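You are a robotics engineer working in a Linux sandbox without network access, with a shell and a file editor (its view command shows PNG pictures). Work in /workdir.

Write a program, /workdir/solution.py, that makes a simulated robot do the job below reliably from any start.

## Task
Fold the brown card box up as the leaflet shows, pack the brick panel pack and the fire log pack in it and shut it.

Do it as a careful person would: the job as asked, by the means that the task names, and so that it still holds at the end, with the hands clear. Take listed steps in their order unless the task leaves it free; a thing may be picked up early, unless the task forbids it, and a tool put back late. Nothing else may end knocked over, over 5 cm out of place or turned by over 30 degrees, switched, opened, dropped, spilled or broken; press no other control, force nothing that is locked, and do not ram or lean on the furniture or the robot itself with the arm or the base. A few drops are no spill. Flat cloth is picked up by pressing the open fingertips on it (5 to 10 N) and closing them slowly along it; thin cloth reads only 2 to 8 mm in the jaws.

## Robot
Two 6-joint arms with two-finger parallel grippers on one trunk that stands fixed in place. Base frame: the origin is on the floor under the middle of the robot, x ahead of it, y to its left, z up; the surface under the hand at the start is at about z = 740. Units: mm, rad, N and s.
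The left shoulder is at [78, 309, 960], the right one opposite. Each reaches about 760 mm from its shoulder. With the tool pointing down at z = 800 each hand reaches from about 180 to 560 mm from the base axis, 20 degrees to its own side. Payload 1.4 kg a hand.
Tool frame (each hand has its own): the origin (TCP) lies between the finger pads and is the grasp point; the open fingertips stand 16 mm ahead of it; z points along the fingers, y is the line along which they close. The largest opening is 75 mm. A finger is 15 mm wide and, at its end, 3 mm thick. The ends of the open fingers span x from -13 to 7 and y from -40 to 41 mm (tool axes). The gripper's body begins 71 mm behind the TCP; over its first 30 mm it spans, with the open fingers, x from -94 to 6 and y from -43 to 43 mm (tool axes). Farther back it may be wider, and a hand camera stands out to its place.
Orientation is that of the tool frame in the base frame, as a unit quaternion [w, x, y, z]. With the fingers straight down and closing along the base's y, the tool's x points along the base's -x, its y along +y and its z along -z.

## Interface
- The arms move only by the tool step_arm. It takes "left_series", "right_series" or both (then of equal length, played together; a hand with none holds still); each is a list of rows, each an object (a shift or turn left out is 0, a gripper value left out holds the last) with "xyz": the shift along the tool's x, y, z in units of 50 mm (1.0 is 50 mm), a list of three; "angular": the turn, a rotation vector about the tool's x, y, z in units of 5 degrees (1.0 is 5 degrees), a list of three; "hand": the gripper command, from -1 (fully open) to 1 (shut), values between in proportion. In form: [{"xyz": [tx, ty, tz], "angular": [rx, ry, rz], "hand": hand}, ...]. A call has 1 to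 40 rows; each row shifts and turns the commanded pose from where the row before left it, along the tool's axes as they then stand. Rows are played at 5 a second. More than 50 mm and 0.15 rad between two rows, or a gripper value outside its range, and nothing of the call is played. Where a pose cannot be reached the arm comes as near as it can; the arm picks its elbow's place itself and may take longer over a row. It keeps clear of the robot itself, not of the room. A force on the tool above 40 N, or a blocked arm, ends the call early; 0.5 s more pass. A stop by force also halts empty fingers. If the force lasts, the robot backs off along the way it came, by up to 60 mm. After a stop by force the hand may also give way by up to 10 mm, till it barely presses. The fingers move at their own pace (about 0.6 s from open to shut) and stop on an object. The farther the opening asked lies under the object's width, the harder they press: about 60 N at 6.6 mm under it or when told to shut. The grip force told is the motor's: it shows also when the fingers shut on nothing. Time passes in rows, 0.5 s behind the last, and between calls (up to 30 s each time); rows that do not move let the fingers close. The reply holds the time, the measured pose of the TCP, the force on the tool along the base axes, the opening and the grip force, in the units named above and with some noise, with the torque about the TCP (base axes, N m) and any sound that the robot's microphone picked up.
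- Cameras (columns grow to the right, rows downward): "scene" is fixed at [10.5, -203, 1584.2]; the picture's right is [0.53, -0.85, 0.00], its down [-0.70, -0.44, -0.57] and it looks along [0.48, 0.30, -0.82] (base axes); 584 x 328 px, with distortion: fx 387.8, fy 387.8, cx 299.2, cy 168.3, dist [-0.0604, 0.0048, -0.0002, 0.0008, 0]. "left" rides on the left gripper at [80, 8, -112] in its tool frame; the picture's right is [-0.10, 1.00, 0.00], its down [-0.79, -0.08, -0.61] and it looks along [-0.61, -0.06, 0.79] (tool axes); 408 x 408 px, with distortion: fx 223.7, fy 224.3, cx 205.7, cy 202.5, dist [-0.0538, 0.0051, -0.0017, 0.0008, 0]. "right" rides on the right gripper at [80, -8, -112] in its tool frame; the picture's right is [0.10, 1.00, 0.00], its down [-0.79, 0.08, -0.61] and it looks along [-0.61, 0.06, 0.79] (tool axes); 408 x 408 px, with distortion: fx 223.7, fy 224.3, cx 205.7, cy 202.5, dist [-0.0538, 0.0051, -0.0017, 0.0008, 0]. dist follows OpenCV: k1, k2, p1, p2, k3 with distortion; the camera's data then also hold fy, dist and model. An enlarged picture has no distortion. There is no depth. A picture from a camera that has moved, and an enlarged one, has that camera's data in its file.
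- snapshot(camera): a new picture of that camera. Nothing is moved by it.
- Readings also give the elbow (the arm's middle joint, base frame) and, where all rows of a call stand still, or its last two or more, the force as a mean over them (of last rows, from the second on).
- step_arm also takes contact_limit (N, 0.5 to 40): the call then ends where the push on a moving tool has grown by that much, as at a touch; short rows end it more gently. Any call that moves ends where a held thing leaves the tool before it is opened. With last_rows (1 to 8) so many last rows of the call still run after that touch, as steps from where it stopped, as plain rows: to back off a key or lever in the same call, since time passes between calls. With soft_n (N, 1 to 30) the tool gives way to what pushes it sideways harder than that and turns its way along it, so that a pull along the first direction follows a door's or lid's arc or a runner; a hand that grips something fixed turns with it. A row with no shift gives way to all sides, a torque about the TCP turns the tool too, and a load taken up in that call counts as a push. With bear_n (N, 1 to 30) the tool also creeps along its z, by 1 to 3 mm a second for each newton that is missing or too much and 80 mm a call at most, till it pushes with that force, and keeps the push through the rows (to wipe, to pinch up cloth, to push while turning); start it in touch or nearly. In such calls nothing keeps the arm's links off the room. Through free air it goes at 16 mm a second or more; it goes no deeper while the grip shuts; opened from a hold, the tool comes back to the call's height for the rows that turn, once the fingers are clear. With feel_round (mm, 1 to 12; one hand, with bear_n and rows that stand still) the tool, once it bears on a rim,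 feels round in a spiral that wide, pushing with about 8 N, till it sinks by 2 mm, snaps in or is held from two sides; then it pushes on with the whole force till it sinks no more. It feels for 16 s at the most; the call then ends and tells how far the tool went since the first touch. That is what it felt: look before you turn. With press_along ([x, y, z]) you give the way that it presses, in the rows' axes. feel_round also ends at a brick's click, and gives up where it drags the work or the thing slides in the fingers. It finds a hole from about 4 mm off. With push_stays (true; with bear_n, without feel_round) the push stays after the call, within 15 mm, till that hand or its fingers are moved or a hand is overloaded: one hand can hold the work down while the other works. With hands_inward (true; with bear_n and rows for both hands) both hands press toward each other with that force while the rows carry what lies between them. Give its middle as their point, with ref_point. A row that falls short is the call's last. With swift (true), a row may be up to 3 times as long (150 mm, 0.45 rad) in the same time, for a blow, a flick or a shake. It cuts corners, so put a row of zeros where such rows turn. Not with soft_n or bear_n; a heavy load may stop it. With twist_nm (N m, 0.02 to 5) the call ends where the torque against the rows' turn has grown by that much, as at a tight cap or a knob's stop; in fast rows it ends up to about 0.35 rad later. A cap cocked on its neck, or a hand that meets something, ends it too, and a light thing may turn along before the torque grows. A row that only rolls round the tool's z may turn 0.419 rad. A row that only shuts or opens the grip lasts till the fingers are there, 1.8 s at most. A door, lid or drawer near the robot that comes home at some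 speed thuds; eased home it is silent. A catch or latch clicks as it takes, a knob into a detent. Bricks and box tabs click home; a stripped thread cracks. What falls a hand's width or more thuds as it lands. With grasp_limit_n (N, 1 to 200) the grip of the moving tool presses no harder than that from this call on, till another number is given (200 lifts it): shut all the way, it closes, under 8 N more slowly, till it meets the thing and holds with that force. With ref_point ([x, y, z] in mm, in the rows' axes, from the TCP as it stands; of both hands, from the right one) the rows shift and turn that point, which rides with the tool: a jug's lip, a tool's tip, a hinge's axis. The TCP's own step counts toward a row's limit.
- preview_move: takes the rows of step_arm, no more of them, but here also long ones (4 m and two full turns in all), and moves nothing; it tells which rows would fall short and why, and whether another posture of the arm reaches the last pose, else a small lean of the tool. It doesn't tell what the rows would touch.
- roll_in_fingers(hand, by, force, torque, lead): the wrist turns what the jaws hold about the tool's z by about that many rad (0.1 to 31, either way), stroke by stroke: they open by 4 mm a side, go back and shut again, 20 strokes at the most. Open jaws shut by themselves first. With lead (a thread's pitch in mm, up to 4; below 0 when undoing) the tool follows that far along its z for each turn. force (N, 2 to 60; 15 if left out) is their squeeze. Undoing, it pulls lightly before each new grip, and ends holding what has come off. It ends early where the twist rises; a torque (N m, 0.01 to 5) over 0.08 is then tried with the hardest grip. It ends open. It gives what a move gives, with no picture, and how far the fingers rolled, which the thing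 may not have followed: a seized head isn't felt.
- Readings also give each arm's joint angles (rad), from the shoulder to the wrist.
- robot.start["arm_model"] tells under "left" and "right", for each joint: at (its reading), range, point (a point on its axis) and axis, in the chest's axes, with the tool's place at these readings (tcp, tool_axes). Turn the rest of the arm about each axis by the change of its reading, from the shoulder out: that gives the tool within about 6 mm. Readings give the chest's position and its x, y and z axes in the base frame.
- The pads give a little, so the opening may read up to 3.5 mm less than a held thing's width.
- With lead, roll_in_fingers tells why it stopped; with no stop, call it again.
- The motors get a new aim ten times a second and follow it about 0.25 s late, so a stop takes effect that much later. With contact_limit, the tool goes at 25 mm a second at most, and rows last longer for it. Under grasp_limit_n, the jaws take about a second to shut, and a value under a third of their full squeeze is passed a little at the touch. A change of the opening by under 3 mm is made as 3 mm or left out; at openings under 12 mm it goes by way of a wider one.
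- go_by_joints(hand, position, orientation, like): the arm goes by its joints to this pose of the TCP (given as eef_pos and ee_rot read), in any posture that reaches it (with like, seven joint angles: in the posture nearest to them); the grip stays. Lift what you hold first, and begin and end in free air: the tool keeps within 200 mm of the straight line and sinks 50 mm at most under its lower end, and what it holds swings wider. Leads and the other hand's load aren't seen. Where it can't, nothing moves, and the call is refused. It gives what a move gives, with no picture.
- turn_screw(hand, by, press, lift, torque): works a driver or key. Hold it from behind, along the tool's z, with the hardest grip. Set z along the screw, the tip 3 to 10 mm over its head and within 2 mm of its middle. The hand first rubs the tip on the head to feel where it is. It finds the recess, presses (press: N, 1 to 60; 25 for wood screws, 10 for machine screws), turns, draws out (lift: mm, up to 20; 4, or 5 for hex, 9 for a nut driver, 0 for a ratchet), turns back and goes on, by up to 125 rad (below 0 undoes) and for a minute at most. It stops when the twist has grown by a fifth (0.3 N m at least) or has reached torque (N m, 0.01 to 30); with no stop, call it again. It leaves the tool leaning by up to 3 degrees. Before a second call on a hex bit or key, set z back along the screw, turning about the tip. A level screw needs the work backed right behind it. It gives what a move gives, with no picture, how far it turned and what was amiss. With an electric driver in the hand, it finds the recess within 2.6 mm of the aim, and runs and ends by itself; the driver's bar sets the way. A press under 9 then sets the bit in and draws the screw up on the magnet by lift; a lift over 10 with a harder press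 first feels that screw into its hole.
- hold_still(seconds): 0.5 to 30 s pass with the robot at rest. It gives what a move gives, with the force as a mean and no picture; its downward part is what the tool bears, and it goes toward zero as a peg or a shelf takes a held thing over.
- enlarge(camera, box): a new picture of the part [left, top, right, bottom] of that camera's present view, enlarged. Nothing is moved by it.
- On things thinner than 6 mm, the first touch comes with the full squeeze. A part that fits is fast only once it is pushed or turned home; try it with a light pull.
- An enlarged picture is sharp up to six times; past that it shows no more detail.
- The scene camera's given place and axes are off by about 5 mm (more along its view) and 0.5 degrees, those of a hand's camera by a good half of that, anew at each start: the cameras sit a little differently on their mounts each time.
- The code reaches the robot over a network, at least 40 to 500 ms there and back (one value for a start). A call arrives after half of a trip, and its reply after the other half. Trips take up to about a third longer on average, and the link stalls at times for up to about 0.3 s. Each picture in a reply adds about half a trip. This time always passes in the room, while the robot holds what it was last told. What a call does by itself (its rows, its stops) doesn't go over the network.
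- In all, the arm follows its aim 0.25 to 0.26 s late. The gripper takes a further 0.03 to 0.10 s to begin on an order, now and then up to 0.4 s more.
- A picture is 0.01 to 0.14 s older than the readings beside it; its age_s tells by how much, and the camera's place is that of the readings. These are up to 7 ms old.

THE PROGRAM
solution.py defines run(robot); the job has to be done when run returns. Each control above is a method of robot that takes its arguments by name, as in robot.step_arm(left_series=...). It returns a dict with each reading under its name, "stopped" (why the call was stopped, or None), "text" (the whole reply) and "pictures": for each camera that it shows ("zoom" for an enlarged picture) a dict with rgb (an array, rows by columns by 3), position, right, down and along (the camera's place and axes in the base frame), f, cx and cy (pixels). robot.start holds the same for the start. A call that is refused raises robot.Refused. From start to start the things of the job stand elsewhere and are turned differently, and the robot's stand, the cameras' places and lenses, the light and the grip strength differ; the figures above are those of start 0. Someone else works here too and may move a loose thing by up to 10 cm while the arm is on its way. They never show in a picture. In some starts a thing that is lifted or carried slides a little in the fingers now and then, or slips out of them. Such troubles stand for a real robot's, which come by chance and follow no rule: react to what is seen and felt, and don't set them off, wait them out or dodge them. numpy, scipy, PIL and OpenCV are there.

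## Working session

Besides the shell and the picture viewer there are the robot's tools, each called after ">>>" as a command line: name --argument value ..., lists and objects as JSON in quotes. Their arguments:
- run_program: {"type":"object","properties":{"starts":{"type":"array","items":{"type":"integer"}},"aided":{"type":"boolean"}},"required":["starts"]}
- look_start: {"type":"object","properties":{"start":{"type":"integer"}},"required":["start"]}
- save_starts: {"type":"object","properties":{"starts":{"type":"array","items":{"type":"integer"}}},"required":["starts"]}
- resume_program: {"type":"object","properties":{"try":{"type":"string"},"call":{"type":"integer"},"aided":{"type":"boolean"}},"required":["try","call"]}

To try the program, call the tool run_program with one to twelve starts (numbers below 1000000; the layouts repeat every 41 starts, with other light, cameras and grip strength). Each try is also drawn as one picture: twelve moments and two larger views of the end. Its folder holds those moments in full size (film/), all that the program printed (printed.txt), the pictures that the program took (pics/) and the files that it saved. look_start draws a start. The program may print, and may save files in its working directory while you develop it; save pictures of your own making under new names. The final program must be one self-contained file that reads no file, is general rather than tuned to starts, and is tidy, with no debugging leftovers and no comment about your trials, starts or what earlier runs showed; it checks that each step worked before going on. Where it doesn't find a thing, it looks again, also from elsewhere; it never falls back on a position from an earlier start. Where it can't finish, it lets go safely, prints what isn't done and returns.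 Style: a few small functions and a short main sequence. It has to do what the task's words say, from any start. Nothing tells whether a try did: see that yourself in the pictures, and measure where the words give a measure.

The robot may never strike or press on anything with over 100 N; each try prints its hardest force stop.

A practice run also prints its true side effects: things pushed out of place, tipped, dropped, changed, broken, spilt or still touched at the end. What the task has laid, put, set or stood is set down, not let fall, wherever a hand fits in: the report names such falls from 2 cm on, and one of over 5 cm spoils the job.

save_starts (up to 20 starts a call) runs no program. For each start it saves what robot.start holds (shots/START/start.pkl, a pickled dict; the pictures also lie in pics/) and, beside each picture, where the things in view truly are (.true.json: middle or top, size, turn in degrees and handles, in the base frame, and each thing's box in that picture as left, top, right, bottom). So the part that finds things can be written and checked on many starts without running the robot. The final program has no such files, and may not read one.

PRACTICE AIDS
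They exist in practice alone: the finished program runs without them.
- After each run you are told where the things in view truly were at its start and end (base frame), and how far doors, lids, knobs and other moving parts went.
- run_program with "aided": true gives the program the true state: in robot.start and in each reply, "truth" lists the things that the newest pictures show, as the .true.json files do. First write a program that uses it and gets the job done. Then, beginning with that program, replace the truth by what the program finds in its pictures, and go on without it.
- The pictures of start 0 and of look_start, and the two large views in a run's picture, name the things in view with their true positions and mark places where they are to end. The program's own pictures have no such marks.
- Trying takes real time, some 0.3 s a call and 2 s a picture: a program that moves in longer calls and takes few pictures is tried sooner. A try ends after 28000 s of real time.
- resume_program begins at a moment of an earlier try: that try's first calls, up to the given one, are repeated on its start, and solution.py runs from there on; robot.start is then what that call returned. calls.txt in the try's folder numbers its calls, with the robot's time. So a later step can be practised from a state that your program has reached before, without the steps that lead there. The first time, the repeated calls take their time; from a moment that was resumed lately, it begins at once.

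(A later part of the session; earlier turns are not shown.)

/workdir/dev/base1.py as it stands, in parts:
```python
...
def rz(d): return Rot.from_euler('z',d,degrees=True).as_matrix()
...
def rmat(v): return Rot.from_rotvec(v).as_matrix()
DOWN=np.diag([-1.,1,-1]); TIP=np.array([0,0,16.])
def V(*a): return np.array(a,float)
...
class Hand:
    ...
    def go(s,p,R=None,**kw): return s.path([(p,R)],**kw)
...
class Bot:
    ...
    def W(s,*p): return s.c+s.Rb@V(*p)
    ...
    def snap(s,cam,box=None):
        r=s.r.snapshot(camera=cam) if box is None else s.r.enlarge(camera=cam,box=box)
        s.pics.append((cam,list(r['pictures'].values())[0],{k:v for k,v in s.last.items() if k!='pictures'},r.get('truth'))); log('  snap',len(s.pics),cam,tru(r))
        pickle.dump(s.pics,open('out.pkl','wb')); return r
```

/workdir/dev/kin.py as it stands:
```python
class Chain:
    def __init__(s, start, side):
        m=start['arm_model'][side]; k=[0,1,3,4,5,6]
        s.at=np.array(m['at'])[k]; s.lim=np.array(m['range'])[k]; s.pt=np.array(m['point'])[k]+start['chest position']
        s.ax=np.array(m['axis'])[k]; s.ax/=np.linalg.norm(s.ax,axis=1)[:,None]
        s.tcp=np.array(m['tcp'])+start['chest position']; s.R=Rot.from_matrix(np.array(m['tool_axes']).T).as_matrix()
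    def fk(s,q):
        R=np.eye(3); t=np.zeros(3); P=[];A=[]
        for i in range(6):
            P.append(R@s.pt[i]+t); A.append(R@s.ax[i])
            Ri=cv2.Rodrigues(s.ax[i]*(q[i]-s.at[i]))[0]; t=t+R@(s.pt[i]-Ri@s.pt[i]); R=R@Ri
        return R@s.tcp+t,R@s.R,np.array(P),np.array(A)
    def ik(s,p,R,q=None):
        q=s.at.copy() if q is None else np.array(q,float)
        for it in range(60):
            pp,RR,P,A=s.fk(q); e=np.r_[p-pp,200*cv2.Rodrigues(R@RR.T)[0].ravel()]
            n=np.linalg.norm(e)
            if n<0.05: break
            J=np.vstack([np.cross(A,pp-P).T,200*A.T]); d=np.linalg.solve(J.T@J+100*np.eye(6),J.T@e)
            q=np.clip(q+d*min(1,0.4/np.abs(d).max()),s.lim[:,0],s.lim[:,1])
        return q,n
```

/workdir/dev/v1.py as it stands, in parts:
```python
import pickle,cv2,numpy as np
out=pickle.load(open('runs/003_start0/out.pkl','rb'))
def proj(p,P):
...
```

```bash
cd /workdir; cat $(ls -d runs/* | tail -1)/log.txt | sed -E 's/ [A-Z]+=-?0\b//g'
```

```text
l 4s at [ -0.1  43.3 103. ] err [-0.1  8.3  3. ] [ 1.4  0.3 -0.8] F [-0.6  2.1  0.9]   box[400.0, 26.0, 741.0] 24 t0
  snap 1 left box[400.0, 26.0, 741.0] 24 t0
l 5s at [ 1.8 39.4 29.8] err [1.8 4.4 4.8] [1.2 0.6 0.1] F [-0.2 -1.4  1.5]   box[400.0, 26.0, 741.0] 24 t0
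l 6s at [ 6.7 30.3 27.4] err [ 8.4 -0.3  7.2] [ 0.8 -0.9  0.3] F [0.2 0.8 1.6]   box[400.0, 26.0, 741.0] 24 t0
l 7s at [ 2.5 32.  25.3] err [11.  -3.3  7.4] [ 0.  -1.8  0.6] F [1.3 0.3 0.9]   box[400.0, 26.0, 741.0] 24 t0
  snap 2 left box[400.0, 26.0, 741.0] 24 t0
l 9s at [ 0.4 33.2 11.7] err [ 8.8 -2.1 33.8] [ 0.  -1.2  0.4] F [1.  0.2 1.5] stopped in row 5 (left hand): the force on the tool changed by as much as was asked; the commanded pose now lies on the row's line, as far along as the tool got stopped in row 5 (left hand): the force on the tool changed by as much as was asked; the commanded pose now lies on the row's line, as far along as the tool got box[401.0, 25.0, 741.0] 24 t0
l 11s at [ 0.9 28.4 10.3] err [ 0.6 -4.8 -1.3] [-0.6 -1.   0.5] F [-3.   6.5  7.5]   box[404.0, 21.0, 741.0] 24 t0
r 13s at [   1.8 -153.2  100.4] err [ 1.8 -8.2  0.4] [-1.6 -1.6 -1.1] F [-6.8  1.9  0.2]   box[404.0, 21.0, 741.0] 24 t0
  snap 3 right box[404.0, 21.0, 741.0] 24 t0
r 14s at [   0.6 -148.8   36.7] err [ 0.6 -3.8 11.7] [-0.8  0.1 -0.5] F [0.6 0.1 1.4]   box[404.0, 20.0, 741.0] 24 t0
r 15s at [   5.2 -146.9   26.7] err [ 5.8 -5.7 13.3] [-0.8 -1.1 -0.7] F [-0.7 -1.   1.4]   box[404.0, 20.0, 741.0] 24 t0
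r 16s at [   1.4 -144.7   23. ] err [ 7.2 -5.3 11.3] [-0.4 -1.6 -0.6] F [ 0.6 -0.1  2.1]   box[404.0, 20.0, 741.0] 24 t0
  snap 4 right box[404.0, 20.0, 741.0] 24 t0
r 18s at [   0.8 -144.4    2.8] err [ 6.6 -5.1 31.1] [-0.4 -1.4 -0.8] F [ 0.3 -0.   1.1] stopped in row 7 (right hand): the force on the tool changed by as much as was asked; the commanded pose now lies on the row's line, as far along as the tool got stopped in row 7 (right hand): the force on the tool changed by as much as was asked; the commanded pose now lies on the row's line, as far along as the tool got box[404.0, 20.0, 741.0] 24 t0
  snap 5 right box[404.0, 20.0, 741.0] 24 t0
r 20s at [   1.2 -143.5    2.6] err [ 1.2 -8.5  1.8] [-0.3 -1.6 -0.8] F [ 6.5 -4.5  2.3]   box[404.0, 20.0, 741.0] 24 t0
r 21s at [   1.3 -142.9    2.5] err [  1.3 -14.9   1.7] [-0.8 -1.7 -1.3] F [ 6.2 -6.5  2.7]   box[404.0, 20.0, 741.0] 24 t0
r 22s at [   1.8 -140.1    2.8] err [  1.8 -19.1   2. ] [-1.6 -2.2 -1.3] F [ 6.8 -6.5  4.3]   box[404.0, 20.0, 741.0] 24 t0
r 23s at [   3.2 -133.7    2.8] err [  3.2 -19.7   2.1] [-1.9 -2.5 -1.3] F [ 6.3 -6.7  3.4]   box[404.0, 19.0, 741.0] 24 t0
  snap 6 right box[404.0, 19.0, 741.0] 24 t0
r 24s at [   2.8 -132.8    3.3] err [  2.8 -19.6  -9.3] [-1.9 -2.5 -1.3] F [ 5.6 -5.7 -0.6]   box[404.0, 19.0, 741.0] 24 t0
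  snap 7 right box[404.0, 19.0, 741.0] 24 t0
r 26s at [   1.5 -132.2    4.2] err [  1.5 -22.8 -17.6] [-2.9 -3.  -0.9] F [ 7.1 -6.9 -1.4]   box[405.0, 19.0, 741.0] 24 t0
  snap 8 right box[405.0, 19.0, 741.0] 24 t0
r 27s at [  -0.7 -106.3   13.6] err [ -0.7  -2.9 -16.1] [-1.2 -1.5 -0.1] F [ 5.9 -1.2 -2.1]   box[405.0, 19.0, 741.0] 24 t0
  snap 9 right box[405.0, 19.0, 741.0] 24 t0
r 29s at [ -0.8 -99.8  21.5] err [ -0.8  -4.3 -14.2] [-1.1 -1.5 -0.4] F [ 7.2 -1.6 -1.3]   box[405.0, 19.0, 741.0] 24 t0
  snap 10 right box[405.0, 19.0, 741.0] 24 t0
r 31s at [ -4.1 -80.5  25.9] err [ -4.1  -4.  -14.9] [-1.5 -0.5 -0.3] F [ 6.9 -1.4 -2.5]   box[405.0, 19.0, 741.0] 24 t0
  snap 11 right box[405.0, 19.0, 741.0] 24 t0
r 32s at [ -4.  -80.3  26.2] err [ -4.   -3.8 -14.6] [-1.6 -0.5 -0.4] F [ 6.6 -1.2 -1.3]   box[405.0, 19.0, 741.0] 24 t0
  snap 12 right box[405.0, 19.0, 741.0] 24 t0
r 33s at [ -4.1 -80.2  26.3] err [ -4.1  -3.7 -14.5] [-1.6 -0.5 -0.4] F [ 6.9 -1.5 -2.2]   box[405.0, 19.0, 741.0] 24 t0
r 35s at [  -3.  -108.1   26.3] err [-3.   2.9 -5.4] [-1.2 -1.2 -0.9] F [-4.1 -0.6  0. ]   box[405.0, 19.0, 741.0] 24 t0
  snap 13 right box[405.0, 19.0, 741.0] 24 t0
r 37s at [ -6.  -80.4  27.1] err [ -6.   -3.9 -13.7] [-1.6 -0.2 -0.3] F [ 8.  -1.3 -1.8]   box[405.0, 19.0, 741.0] 24 t0
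r 38s at [ -5.3 -67.4  25.6] err [ -5.3  -3.9 -12.9] [-1.6 -0.3 -0.4] F [ 7.8 -1.3 -2.3]   box[405.0, 18.0, 741.0] 24 t0
  snap 14 right box[405.0, 18.0, 741.0] 24 t0
r 40s at [ -4.6 -73.5  25.4] err [ -4.6   3.  -15.4] [-1.6 -0.4 -0.9] F [ 5.1  0.5 -1.4]   box[405.0, 18.0, 741.0] 24 t0
r 42s at [  -3.4 -108.4   27.4] err [-3.4  2.6 -4.3] [-1.2 -1.3 -0.9] F [-5.4  1.2 -0.2]   box[405.0, 18.0, 741.0] 24 t0
  snap 15 right box[405.0, 18.0, 741.0] 24 t0
r 44s at [ -5.2 -80.3  29. ] err [ -5.2  -3.8 -11.8] [-1.4 -0.4 -0.3] F [ 5.7 -0.9 -2.1]   box[405.0, 18.0, 741.0] 24 t0
r 46s at [ -3.9 -55.4  22.9] err [-3.9 -3.4 -9. ] [-1.3 -0.7 -0.4] F [ 7.2 -1.3 -1.1]   box[405.0, 18.0, 741.0] 24 t0
  snap 16 right box[405.0, 18.0, 741.0] 24 t0
r 48s at [ -7.3 -73.5  23.6] err [ -7.3   3.  -17.2] [-1.8  0.  -0.9] F [-1.   0.7 -1.5]   box[405.0, 18.0, 741.0] 24 t0
r 50s at [  -3.4 -109.2   28. ] err [-3.4  1.7 -3.7] [-1.2 -1.3 -1.1] F [-5.9  1.8  0. ]   box[405.0, 18.0, 741.0] 24 t0
  snap 17 right box[405.0, 18.0, 741.0] 24 t0
r 52s at [ -6.4 -80.5  27.9] err [ -6.4  -4.  -12.9] [-1.5 -0.3 -0.2] F [ 8.  -0.8 -1.1]   box[406.0, 17.0, 741.0] 24 t0
r 54s at [  2.4 -48.4  22.6] err [ 2.4 -4.8  0.8] [-0.6 -1.9 -0.4] F [ 4.1 -0.8  0.3]   box[406.0, 17.0, 741.0] 24 t0
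  snap 18 right box[406.0, 17.0, 741.0] 24 t0
r 57s at [ -7.3 -74.7  24.5] err [ -7.3   1.8 -16.3] [-1.7 -0.  -1. ] F [-0.7  0.1 -1.8]   box[406.0, 17.0, 741.0] 24 t0
r 59s at [  -3.9 -110.1   28.4] err [-3.9  0.9 -3.3] [-1.1 -1.1 -1. ] F [-5.5  1.6 -0.1]   box[406.0, 17.0, 741.0] 24 t0
  snap 19 right box[406.0, 17.0, 741.0] 24 t0
r 61s at [ -4.6 -80.5  29.7] err [ -4.6  -4.  -11.1] [-1.4 -0.5 -0.3] F [ 6.  -1.  -1.1]   box[406.0, 17.0, 741.0] 24 t0
r 64s at [  7.6 -42.9  20.4] err [ 7.6 -3.8 11.1] [ 0.  -3.1 -0.3] F [-1.2 -0.8  1.5]   box[406.0, 17.0, 741.0] 24 t0
  snap 20 right box[406.0, 17.0, 741.0] 24 t0
r 67s at [ -8.2 -74.2  22.7] err [ -8.2   2.3 -18.1] [-1.7  0.2 -0.8] F [-1.1 -0.1 -1.5]   box[406.0, 16.0, 741.0] 24 t0
r 68s at [  -2.9 -109.    28.1] err [-2.9  2.  -3.6] [-1.1 -1.2 -0.9] F [-4.5  0.9 -0.5]   box[406.0, 16.0, 741.0] 24 t0
  snap 21 right box[406.0, 16.0, 741.0] 24 t0
r 70s at [ -3.7 -80.4  29.7] err [ -3.7  -3.9 -11.1] [-1.4 -0.5 -0.2] F [ 5.9 -0.3 -1.9]   box[406.0, 16.0, 741.0] 24 t0
```

```bash
cd /workdir; cat > dev/sheet.py <<'EOF'
import sys,pickle,cv2,numpy as np,glob
run=sorted(glob.glob('/workdir/runs/%s*'%(sys.argv[1] if sys.argv[1]!='-' else '')))[-1]
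out=pickle.load(open(run+'/out.pkl','rb')); idx=[int(i) for i in sys.argv[2].split(',')] if len(sys.argv)>2 and sys.argv[2]!='all' else range(1,len(out)+1)
cols=int(sys.argv[3]) if len(sys.argv)>3 else 4; H=int(sys.argv[4]) if len(sys.argv)>4 else 340
ims=[]
for i in idx:
    im=out[i-1][1]['rgb'][:,:,::-1]; im=cv2.resize(im,(im.shape[1]*H//im.shape[0],H),interpolation=cv2.INTER_AREA); im=(255*(im/255.)**0.8).astype(np.uint8)
    cv2.putText(im,str(i),(5,20),0,0.7,(0,0,255),2); ims.append(im)
rows=[np.hstack(ims[i:i+cols]) for i in range(0,len(ims),cols)]; w=max(r.shape[1] for r in rows)
cv2.imwrite('/workdir/pics/a.png',np.vstack([np.pad(r,((0,0),(0,w-r.shape[1]),(0,0))) for r in rows]))
EOF
python3 dev/sheet.py - 1,2,4,5,6,7,8,9
```

```text
(no output)
```

View /workdir/pics/a.png

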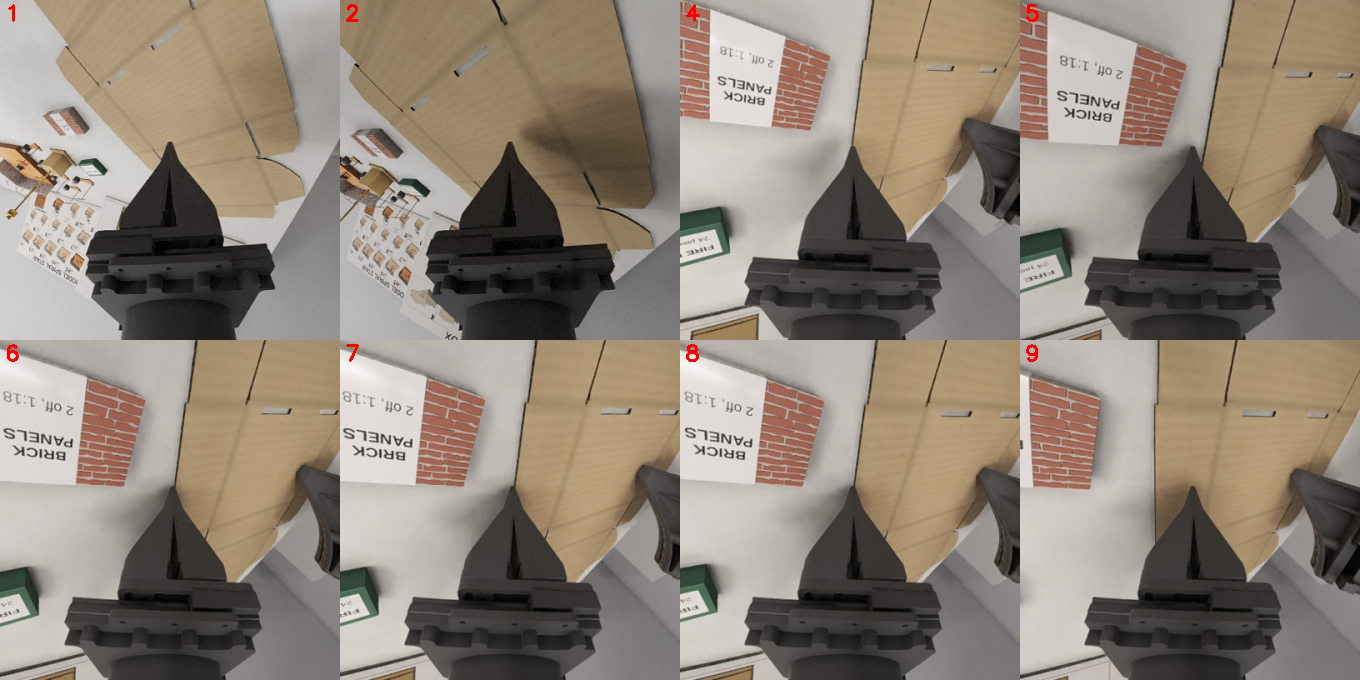

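```bash
cd /workdir; cat > dev/e4.py <<'EOF'
def run(robot):
    b=Bot(robot); rng=np.random.default_rng(1); data=[]
    for H,O,sg in ((b.L,b.R,1),(b.R,b.L,-1)):
        O.go(V(280,-sg*430,980),DOWN); H.go(b.W(0,sg*40,200),DOWN,hand=1)
        q=H.chain.at
        for i in range(22):
            while True:
                p=b.W(rng.uniform(-100,120),rng.uniform(-80,80)+sg*30,rng.uniform(50,150))
                t=rng.uniform(0,42); a=rng.uniform(0,360)
                R=rmat(np.radians(t)*V(np.cos(a),np.sin(a),0))@rz(rng.uniform(-100,60)*sg)@DOWN
                qq,e=H.chain.ik(p-R@TIP,R,q)
                if e<0.1 and np.all(qq>H.chain.lim[:,0]+0.15) and np.all(qq<H.chain.lim[:,1]-0.15) and abs(qq[5]-q[5])<2 and qq[2]>0.5: break
            q=qq
            for k in range(6):
                if k: p=p+rng.normal(0,1,3)*[3,8,12][k%3]; p[2]=max(p[2],785); R=rmat(rng.normal(0,0.02,3))@R
                r=H.go(p,R,step=30 if k==0 else 6)
                data.append((H.side,H.p.copy(),H.R.copy(),{k:v for k,v in r.items() if k not in('pictures','truth')}))
                if k==0 or (k==3 and i%2==0): b.snap(H.side)
    pickle.dump((data,{k:v for k,v in robot.start.items() if k!='pictures'}),open('data.pkl','wb'))
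EOF
cat dev/base1.py dev/kin.py dev/e4.py > solution.py
```

```text
(no output)
```

>>> run_program --starts '[0,14,15]' --aided true

```text
start 0: the program ran to its end; ended at 395 s after 334 calls; force stops 0; side effects: none; picture: runs/006_start0/film.png
truly, at the start (base frame, mm): brown card box middle [400.0, 26.0, 741.0], turned -66.0 degrees; brick panel pack middle [437.0, -188.0, 748.0], turned -82.0 degrees; brown card box inside top [402.0, 27.0, 743.0], turned -66.0 degrees; fire log pack middle [567.0, -209.0, 748.0], turned -74.0 degrees; brass tie rod middle [555.0, -309.0, 836.0], turned 90.0 degrees; brown card box right front ear middle [359.0, -103.0, 741.0], turned to -0.0 degrees (shut 90.0, open 0.0); brown card box right side middle [441.0, -67.0, 741.0], turned to -0.0 degrees (shut 90.0, open 0.0); stair tread middle [532.0, -420.0, 773.0], turned 96.0 degrees; brown card box inner wall middle [265.0, -32.0, 741.0], turned to -0.0 degrees (shut 90.0, open 0.0); brown card box wall top middle [292.0, -21.0, 741.0], turned to -0.0 degrees (shut 90.0, open 0.0); stair tread middle [653.0, -307.0, 773.0], turned 84.0 degrees; brown card box front wall middle [318.0, -10.0, 741.0], turned to -0.0 degrees (shut 90.0, open 0.0); brown card box right back ear middle [523.0, -31.0, 741.0], turned to 0.0 degrees (shut 90.0, open 0.0); brown card box left back ear middle [441.0, 156.0, 741.0], turned to 0.0 degrees (shut 90.0, open 0.0); brown card box left lid wing middle [526.0, 181.0, 741.0], turned to 0.0 degrees (shut 90.0, open 0.0); brown card box back wall middle [483.0, 62.0, 741.0], turned to -0.0 degrees (shut 90.0, open 0.0)
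truly, at the end (base frame, mm): brown card box middle [400.0, 26.0, 741.0], turned -66.0 degrees; brick panel pack middle [437.0, -188.0, 748.0], turned -82.0 degrees; brown card box inside top [402.0, 27.0, 743.0], turned -66.0 degrees; fire log pack middle [567.0, -209.0, 748.0], turned -74.0 degrees; brown card box right front ear middle [359.0, -103.0, 741.0], turned to -0.0 degrees (shut 90.0, open 0.0); brown card box right side middle [441.0, -67.0, 741.0], turned to -0.0 degrees (shut 90.0, open 0.0); brown card box front wall middle [318.0, -10.0, 741.0], turned to -0.0 degrees (shut 90.0, open 0.0); brown card box wall top middle [292.0, -21.0, 741.0], turned to -0.0 degrees (shut 90.0, open 0.0); brown card box right back ear middle [523.0, -31.0, 741.0], turned to 0.0 degrees (shut 90.0, open 0.0); brown card box inner wall middle [265.0, -32.0, 741.0], turned to -0.0 degrees (shut 90.0, open 0.0); brown card box back wall middle [483.0, 62.0, 741.0], turned to -0.0 degrees (shut 90.0, open 0.0); brass tie rod middle [555.0, -309.0, 836.0], turned 90.0 degrees; brown card box left front ear middle [277.0, 84.0, 741.0], turned to -0.0 degrees (shut 90.0, open 0.0); brown card box right lid wing middle [599.0, 14.0, 741.0], turned to 0.0 degrees (shut 90.0, open 0.0); brown card box left side middle [359.0, 120.0, 741.0], turned to -0.0 degrees (shut 90.0, open 0.0); brown card box lid middle [560.0, 96.0, 741.0], turned to -0.0 degrees (shut 90.0, open 0.0)
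truly, parts that move: brown card box right front ear turns from 90 (shut) to 0 (open) degrees: -0 at the start, -0 to -0 on the way, -0 at the end; brown card box right side turns from 90 (shut) to 0 (open) degrees: -0 at the start, -0 to -0 on the way, -0 at the end; brown card box inner wall turns from 90 (shut) to 0 (open) degrees: -0 at the start, -0 to -0 on the way, -0 at the end; brown card box wall top turns from 90 (shut) to 0 (open) degrees: -0 at the start, -0 to -0 on the way, -0 at the end; brown card box front wall turns from 90 (shut) to 0 (open) degrees: -0 at the start, -0 to -0 on the way, -0 at the end; brown card box right back ear turns from 90 (shut) to 0 (open) degrees: 0 at the start, 0 to 0 on the way, 0 at the end; brown card box left back ear turns from 90 (shut) to 0 (open) degrees: 0 at the start, 0 to 0 on the way, 0 at the end; brown card box left lid wing turns from 90 (shut) to 0 (open) degrees: 0 at the start, 0 to 0 on the way, 0 at the end

start 14: the program ran to its end; ended at 421 s after 334 calls; force stops 0; side effects: none; picture: runs/006_start14/film.png
truly, at the start (base frame, mm): brown card box middle [404.0, 96.0, 741.0], turned -101.0 degrees; brick panel pack middle [444.0, -140.0, 748.0], turned 90.0 degrees; brown card box inside top [405.0, 96.0, 743.0], turned -101.0 degrees; fire log pack middle [669.0, -101.0, 748.0], turned -167.0 degrees; brown card box front wall middle [315.0, 113.0, 741.0], turned to -0.0 degrees (shut 90.0, open 0.0); brown card box wall top middle [287.0, 119.0, 741.0], turned to -0.0 degrees (shut 90.0, open 0.0); brown card box inner wall middle [259.0, 124.0, 741.0], turned to -0.0 degrees (shut 90.0, open 0.0); brown card box right front ear middle [296.0, 13.0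, 741.0], turned to -0.0 degrees (shut 90.0, open 0.0); brown card box left front ear middle [335.0, 213.0, 741.0], turned to -0.0 degrees (shut 90.0, open 0.0); brown card box right side middle [384.0, -4.0, 741.0], turned to -0.0 degrees (shut 90.0, open 0.0); brown card box left side middle [423.0, 196.0, 741.0], turned to -0.0 degrees (shut 90.0, open 0.0); brown card box back wall middle [492.0, 79.0, 741.0], turned to -0.0 degrees (shut 90.0, open 0.0); brown card box right back ear middle [472.0, -21.0, 741.0], turned to 0.0 degrees (shut 90.0, open 0.0); brass tie rod middle [555.0, -258.0, 836.0], turned 90.0 degrees; brown card box left back ear middle [511.0, 179.0, 741.0], turned to 0.0 degrees (shut 90.0, open 0.0); brown card box lid middle [575.0, 62.0, 741.0], turned to -0.0 degrees (shut 90.0, open 0.0)
truly, at the end (base frame, mm): brown card box middle [404.0, 96.0, 741.0], turned -101.0 degrees; brick panel pack middle [444.0, -140.0, 748.0], turned 90.0 degrees; brown card box inside top [405.0, 96.0, 743.0], turned -101.0 degrees; fire log pack middle [669.0, -101.0, 748.0], turned -167.0 degrees; brown card box right back ear middle [472.0, -21.0, 741.0], turned to 0.0 degrees (shut 90.0, open 0.0); brown card box right side middle [384.0, -4.0, 741.0], turned to -0.0 degrees (shut 90.0, open 0.0); brown card box back wall middle [492.0, 79.0, 741.0], turned to -0.0 degrees (shut 90.0, open 0.0); brown card box right lid wing middle [560.0, -27.0, 741.0], turned to 0.0 degrees (shut 90.0, open 0.0); brown card box lid middle [575.0, 62.0, 741.0], turned to -0.0 degrees (shut 90.0, open 0.0); brown card box right front ear middle [296.0, 13.0, 741.0], turned to -0.0 degrees (shut 90.0, open 0.0); brown card box front wall middle [315.0, 113.0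, 741.0], turned to -0.0 degrees (shut 90.0, open 0.0); brown card box left back ear middle [511.0, 179.0, 741.0], turned to 0.0 degrees (shut 90.0, open 0.0); brown card box lid flap middle [653.0, 47.0, 741.0], turned to 0.0 degrees (shut 90.0, open 0.0); brown card box wall top middle [287.0, 119.0, 741.0], turned to -0.0 degrees (shut 90.0, open 0.0); brown card box left side middle [423.0, 196.0, 741.0], turned to -0.0 degrees (shut 90.0, open 0.0); brown card box left lid wing middle [595.0, 151.0, 741.0], turned to 0.0 degrees (shut 90.0, open 0.0)
truly, parts that move: brown card box front wall turns from 90 (shut) to 0 (open) degrees: -0 at the start, -0 to -0 on the way, -0 at the end; brown card box wall top turns from 90 (shut) to 0 (open) degrees: -0 at the start, -0 to -0 on the way, -0 at the end; brown card box inner wall turns from 90 (shut) to 0 (open) degrees: -0 at the start, -0 to -0 on the way, -0 at the end; brown card box right front ear turns from 90 (shut) to 0 (open) degrees: -0 at the start, -0 to -0 on the way, -0 at the end; brown card box left front ear turns from 90 (shut) to 0 (open) degrees: -0 at the start, -0 to -0 on the way, -0 at the end; brown card box right side turns from 90 (shut) to 0 (open) degrees: -0 at the start, -0 to -0 on the way, -0 at the end; brown card box left side turns from 90 (shut) to 0 (open) degrees: -0 at the start, -0 to -0 on the way, -0 at the end; brown card box back wall turns from 90 (shut) to 0 (open) degrees: -0 at the start, -0 to -0 on the way, -0 at the end

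start 15: the program ran to its end; ended at 367 s after 334 calls; force stops 0; side effects: none; picture: runs/006_start15/film.png
truly, at the start (base frame, mm): brown card box middle [445.0, 90.0, 741.0], turned -96.0 degrees; brick panel pack middle [510.0, -155.0, 748.0], turned 36.0 degrees; brown card box inside top [447.0, 90.0, 743.0], turned -96.0 degrees; fire log pack middle [645.0, -121.0, 748.0], turned -85.0 degrees; brass tie rod middle [505.0, -308.0, 836.0], turned 90.0 degrees; stair tread middle [483.0, -420.0, 773.0], turned 96.0 degrees; brown card box left front ear middle [367.0, 201.0, 741.0], turned to -0.0 degrees (shut 90.0, open 0.0); stair tread middle [546.0, -418.0, 773.0], turned 95.0 degrees; brown card box left side middle [456.0, 191.0, 741.0], turned to -0.0 degrees (shut 90.0, open 0.0); stair tread middle [484.0, -742.0, 773.0], turned -94.0 degrees; stair floor board middle [575.0, -580.0, 771.0], turned -90.0 degrees; stair tread middle [611.0, -421.0, 773.0], turned 90.0 degrees; brown card box left back ear middle [545.0, 182.0, 741.0], turned to 0.0 degrees (shut 90.0, open 0.0)
truly, at the end (base frame, mm): brown card box middle [445.0, 90.0, 741.0], turned -96.0 degrees; brick panel pack middle [510.0, -155.0, 748.0], turned 36.0 degrees; brown card box inside top [447.0, 90.0, 743.0], turned -96.0 degrees; fire log pack middle [645.0, -121.0, 748.0], turned -85.0 degrees; brown card box right front ear middle [345.0, -2.0, 741.0], turned to -0.0 degrees (shut 90.0, open 0.0); brown card box right side middle [435.0, -12.0, 741.0], turned to -0.0 degrees (shut 90.0, open 0.0); brown card box front wall middle [356.0, 99.0, 741.0], turned to -0.0 degrees (shut 90.0, open 0.0); brown card box wall top middle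 [327.0, 102.0, 741.0], turned to -0.0 degrees (shut 90.0, open 0.0); brown card box right back ear middle [524.0, -21.0, 741.0], turned to 0.0 degrees (shut 90.0, open 0.0); brown card box inner wall middle [299.0, 105.0, 741.0], turned to -0.0 degrees (shut 90.0, open 0.0); brown card box back wall middle [535.0, 80.0, 741.0], turned to -0.0 degrees (shut 90.0, open 0.0); brown card box right lid wing middle [612.0, -19.0, 741.0], turned to 0.0 degrees (shut 90.0, open 0.0); brown card box left front ear middle [367.0, 201.0, 741.0], turned to -0.0 degrees (shut 90.0, open 0.0); brown card box left side middle [456.0, 191.0, 741.0], turned to -0.0 degrees (shut 90.0, open 0.0); brass tie rod middle [505.0, -308.0, 836.0], turned 90.0 degrees; brown card box lid middle [619.0, 71.0, 741.0], turned to -0.0 degrees (shut 90.0, open 0.0)
truly, parts that move: brown card box left front ear turns from 90 (shut) to 0 (open) degrees: -0 at the start, -0 to -0 on the way, -0 at the end; brown card box left side turns from 90 (shut) to 0 (open) degrees: -0 at the start, -0 to -0 on the way, -0 at the end; brown card box left back ear turns from 90 (shut) to 0 (open) degrees: 0 at the start, 0 to 0 on the way, 0 at the end; brown card box front wall turns from 90 (shut) to 0 (open) degrees: -0 at the start, -0 to -0 on the way, -0 at the end; brown card box back wall turns from 90 (shut) to 0 (open) degrees: -0 at the start, -0 to -0 on the way, -0 at the end; brown card box wall top turns from 90 (shut) to 0 (open) degrees: -0 at the start, -0 to -0 on the way, -0 at the end; brown card box right side turns from 90 (shut) to 0 (open) degrees: -0 at the start, -0 to -0 on the way, -0 at the end; brown card box inner wall turns from 90 (shut) to 0 (open) degrees: -0 at the start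, -0 to -0 on the way, -0 at the end
```

```bash
cd /workdir; cat > dev/plot.py <<'EOF'
def scatter(sets,cols=6,w=280,h=200):
    ims=[]
    for name,x,y in sets:
        im=np.full((h,w,3),255,np.uint8); x=np.array(x);y=np.array(y)
        x0,x1,y0,y1=x.min(),x.max()+1e-9,y.min(),y.max()+1e-9
        X=lambda v:int(8+(v-x0)/(x1-x0)*(w-16)); Y=lambda v:int(h-8-(v-y0)/(y1-y0)*(h-40))
        cv2.line(im,(0,Y(0)),(w,Y(0)),(200,200,200)); cv2.line(im,(X(0),0),(X(0),h),(200,200,200))
        for a,c in zip(x,y): cv2.circle(im,(X(a),Y(c)),1,(200,0,0),-1)
        cv2.putText(im,f'{name} x[{x0:.2g},{x1:.2g}] y[{y0:.2g},{y1:.2g}]',(2,14),0,0.4,(0,0,0)); cv2.rectangle(im,(0,0),(w,h),(0,0,0)); ims.append(im)
    while len(ims)%cols: ims.append(ims[0]*0)
    cv2.imwrite('/workdir/pics/a.png',np.vstack([np.hstack(ims[i:i+cols]) for i in range(0,len(ims),cols)]))
EOF
cat dev/base1.py dev/kin.py dev/plot.py > /tmp/t.py; cat >> /tmp/t.py <<'EOF'
np.set_printoptions(precision=2)
sets=[]
for s in (0,14,15):
    data,st=pickle.load(open(f'runs/006_start{s}/data.pkl','rb'))
    for side in ('left','right'):
        c=Chain(st,side); E=[];D=[];FK=[];prev=None
        for sd,p,R,r in data:
            if sd!=side: continue
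            q=np.array(r[side+'_joint angles'])[[0,1,3,4,5,6]]; qc,e=c.ik(p-R@TIP,R,q)
            FK.append(c.fk(q)[0]-r[side+'_eef_pos'])
            if prev is not None: E.append(qc-q); D.append(q-prev)
            prev=q
        E=np.degrees(E);D=np.degrees(D)
        print(s,side,'fk',np.mean(FK,0),np.std(FK,0))
        print('  pos',np.array([np.median(E[D[:,j]>0.3,j]) for j in range(6)]),'neg',np.array([np.median(E[D[:,j]<-0.3,j]) for j in range(6)]))
        if side=='left' or s==0:
          for j in range(6): sets.append((f'{s}{side[0]}{j+1}',np.arcsinh(D[:,j]*3),E[:,j]))
scatter(sets)
EOF
python3 /tmp/t.py
```

```text
0 left fk [-0.12  0.12 -0.09] [0.29 0.29 0.28]
  pos [0.38 1.5  0.42 1.41 0.96 0.51] neg [-0.39 -1.14 -1.63 -0.87 -0.87 -0.92]
0 right fk [-0.04  0.07 -0.11] [0.25 0.29 0.3 ]
  pos [  4.22  12.74 -14.33   7.5    2.1    5.23] neg [  4.36   8.51 -19.65   3.97   0.39   3.58]
14 left fk [-0.   -0.08 -0.03] [0.26 0.28 0.25]
  pos [0.33 1.07 0.83 0.73 1.01 0.57] neg [-0.4  -1.52 -1.07 -0.92 -0.92 -1.03]
14 right fk [ 0.04  0.01 -0.01] [0.27 0.25 0.3 ]
  pos [  6.25  19.26 -25.31  10.88   1.89   7.01] neg [  7.05  15.12 -30.47   9.24   0.89   5.26]
15 left fk [ 0.13 -0.04 -0.13] [0.25 0.29 0.29]
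  pos [ 1.22  2.86 -2.05  3.05  1.02  1.43] neg [ 0.72 -0.07 -4.38  0.63 -0.66  0.01]
15 right fk [ 0.11 -0.14 -0.03] [0.25 0.28 0.29]
  pos [  8.29  27.77 -37.13  18.86   2.54   8.55] neg [  8.62  23.65 -47.48  10.44   1.74   7.44]
```

View /workdir/pics/a.png

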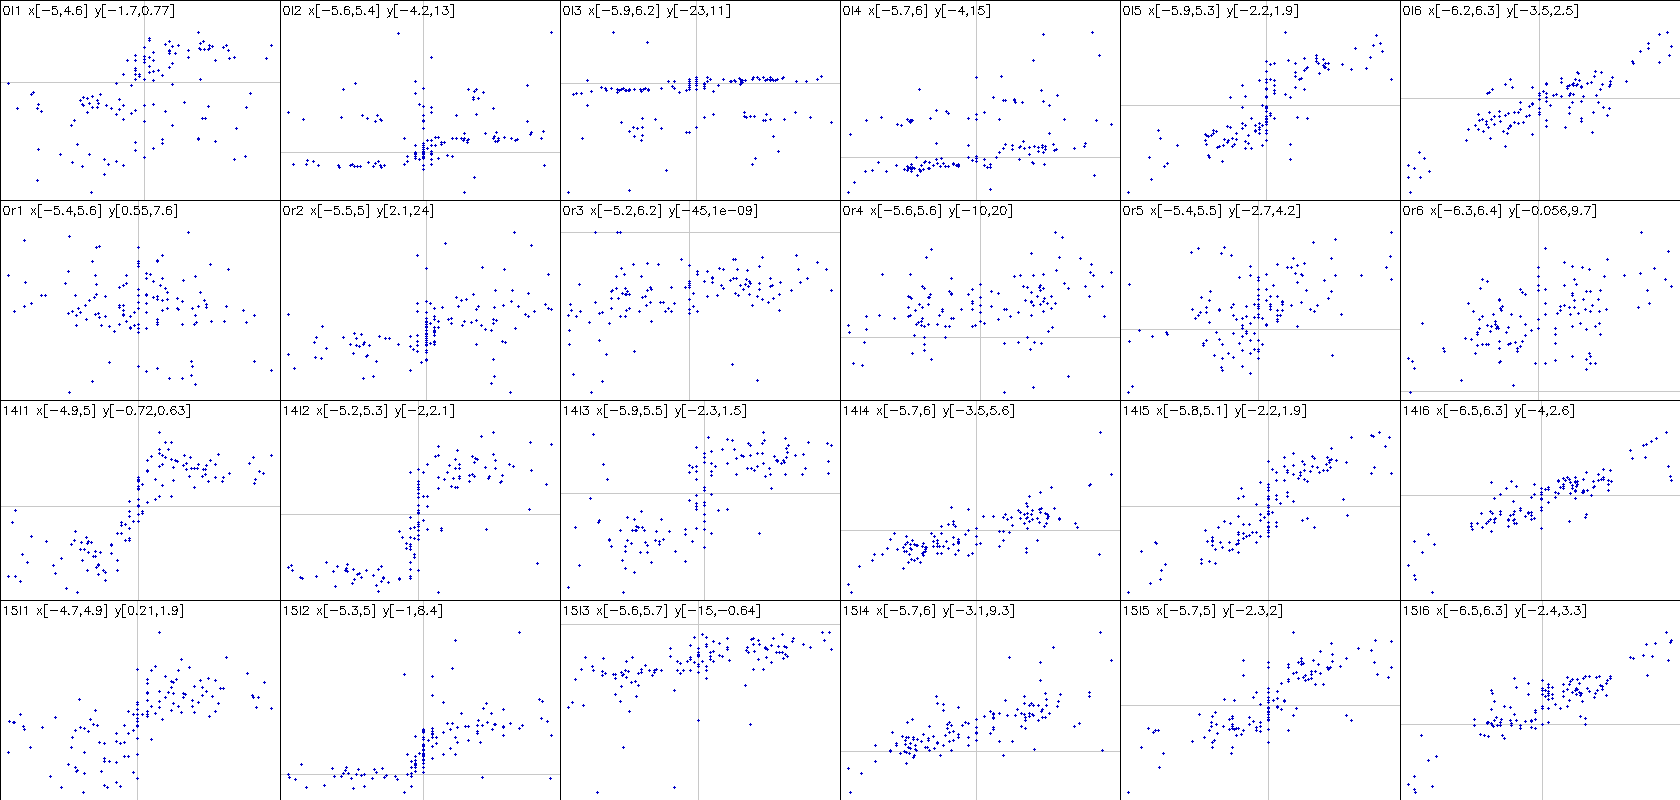

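```bash
cd /workdir; python3 - <<'EOF'
import pickle,collections
for s in (0,15):
    data,st=pickle.load(open(f'runs/006_start{s}/data.pkl','rb')); n=0
    for i,(sd,p,R,r) in enumerate(data):
        ex=[l for l in r['text'].split('\n') if not l.startswith(('left_','right_','chest','time','left joints','right joints'))]
        if ex:
            n+=1
            if n<4: print(s,i,sd,p.round(),r[sd+'_joint angles'],r['stopped'],ex)
    print(n)
EOF
grep -v snap runs/006_start0/log.txt | sed -n '130,140p' | cut -c1-120
```

```text
0 92 left [493. 107. 849.] [0.41, 1.241, 0.0, 0.351, 1.459, 1.583, 0.154] None ['left hand out of reach, approached as far as the arm can: row 2 (row 2: joint 4 at its end (1 is at the shoulder); short by 4.0 mm and 0.017 rad)']
0 94 left [507. 103. 844.] [0.414, 1.241, 0.0, 0.314, 1.459, 1.588, 0.209] None ['left hand out of reach, approached as far as the arm can: row 2 (row 2: joint 4 at its end (1 is at the shoulder); short by 4.0 mm and 0.0 rad)']
0 95 left [518.  92. 838.] [0.421, 1.265, 0.0, 0.286, 1.463, 1.59, 0.211] None ['left hand out of reach, approached as far as the arm can: row 1 (row 1: joint 4 at its end (1 is at the shoulder); short by 4.0 mm and 0.0 rad)']
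5
0
l 188s at [32.4 16.2 66.6] err [-18.8  16.1 -11.9] [ 0.2 -0.3  0.4] F [ 2.6 -8.  -0.4]   box[400.0, 26.0, 741.0] 24 t0 B
l 190s at [30.7 23.1 78.1] err [-18.5  13.2 -10.9] [-1.3 -0.  -0.3] F [ 2.4 -7.1 -0.1]   box[400.0, 26.0, 741.0] 24 t0 B
l 191s at [38.3 21.4 96.1] err [-12.5   8.2   2.5] [-2.  -4.3  0. ] F [-2.5  5.5 -1. ]   box[400.0, 26.0, 741.0] 24 t0 B
l 192s at [35.1 26.7 98.8] err [-14.7   8.1  -0.7] [-1.9 -2.1 -1.1] F [ 1.  -3.3  0.8]   box[400.0, 26.0, 741.0] 24 t0 B
l 193s at [ 40.1  50.  106.1] err [-17.3  15.   -9.8] [-0.1 -0.4  0.1] F [ 3.1 -6.4  0.4]   box[400.0, 26.0, 741.0] 24 t
l 197s at [ 40.1 438.2 220.9] err [-14.6  20.3 -19.1] [-0.3 -1.5  1.1] F [-2.7  0.4 -2.2]   box[400.0, 26.0, 741.0] 24 t
r 200s at [-35.  -81.9 208.9] err [-35.  -41.9   8.9] [ 1.1 -0.9  0.6] F [-8.1 -0.5 -2.6]   box[400.0, 26.0, 741.0] 24 t
r 202s at [-58.9 -36.5 107.6] err [-45.5 -47.2  -6.6] [-2.6  2.6 -2.6] F [4.7 0.5 0. ]   box[400.0, 26.0, 741.0] 24 t0 B
r 204s at [-60.  -30.8 113.3] err [-36.  -44.2  -2.7] [-1.   0.9 -1.3] F [4.9 0.6 0.5]   box[400.0, 26.0, 741.0] 24 t0 B
r 205s at [-51.7 -25.9 111.5] err [-45.6 -42.3   4.9] [-1.1  0.3 -0.1] F [-4.6 -0.   0.5]   box[400.0, 26.0, 741.0] 24 t
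r 206s at [-49.6 -25.7 112.2] err [-42.  -41.2  -0.8] [-0.8  0.2  1.3] F [-2.6  0.2 -0.9]   box[400.0, 26.0, 741.0] 24 t
```

```bash
cd /workdir; for s in 0 15; do grep -v snap runs/006_start$s/log.txt | sed -n '1,3p;135,136p' | sed 's/box\[.*//' | cut -c1-400; done
```

```text
r 2s at [-289.4 -370.2  234.9] err [ 5.7 -2.5 -5.1] [-0.1 -0.1 -1.6] F [ 1.3 -3.3  0.4]   
l 6s at [  2.5  40.2 203.4] err [2.5 0.2 3.4] [-1.4 -1.3 -1. ] F [-3.1  4.2 -2.4]   
l 8s at [  6.8 106.9  64.9] err [-5.8  4.8  0.5] [-1.   2.8  1.5] F [-0.2 -0.7 -0.1]   
l 197s at [ 40.1 438.2 220.9] err [-14.6  20.3 -19.1] [-0.3 -1.5  1.1] F [-2.7  0.4 -2.2]   
r 200s at [-35.  -81.9 208.9] err [-35.  -41.9   8.9] [ 1.1 -0.9  0.6] F [-8.1 -0.5 -2.6]   
r 1s at [-109.  -539.1  242.3] err [ 0.7 -4.7  2.3] [-0.2  0.3  1.1] F [ 2.7 -1.7  2.6]   
l 4s at [ -2.6  47.3 201. ] err [-2.6  7.3  1. ] [-0.8 -1.3 -1. ] F [-7.4  1.9 -2. ]   
l 6s at [ -6.1 111.1  53.4] err [-18.7   9.1 -11.1] [-0.9  3.7  1.6] F [ 2.6 -1.4 -0.9]   
l 184s at [-208.7  328.3  228. ] err [ -9.1   7.4 -12. ] [0.1 0.9 1.5] F [-0.  -0.6 -2.8]   
r 188s at [ -24.3 -163.9  209.6] err [ -24.3 -123.9    9.6] [ 1.1 -1.   0.9] F [-4.5 -4.9 -2.6]   
```

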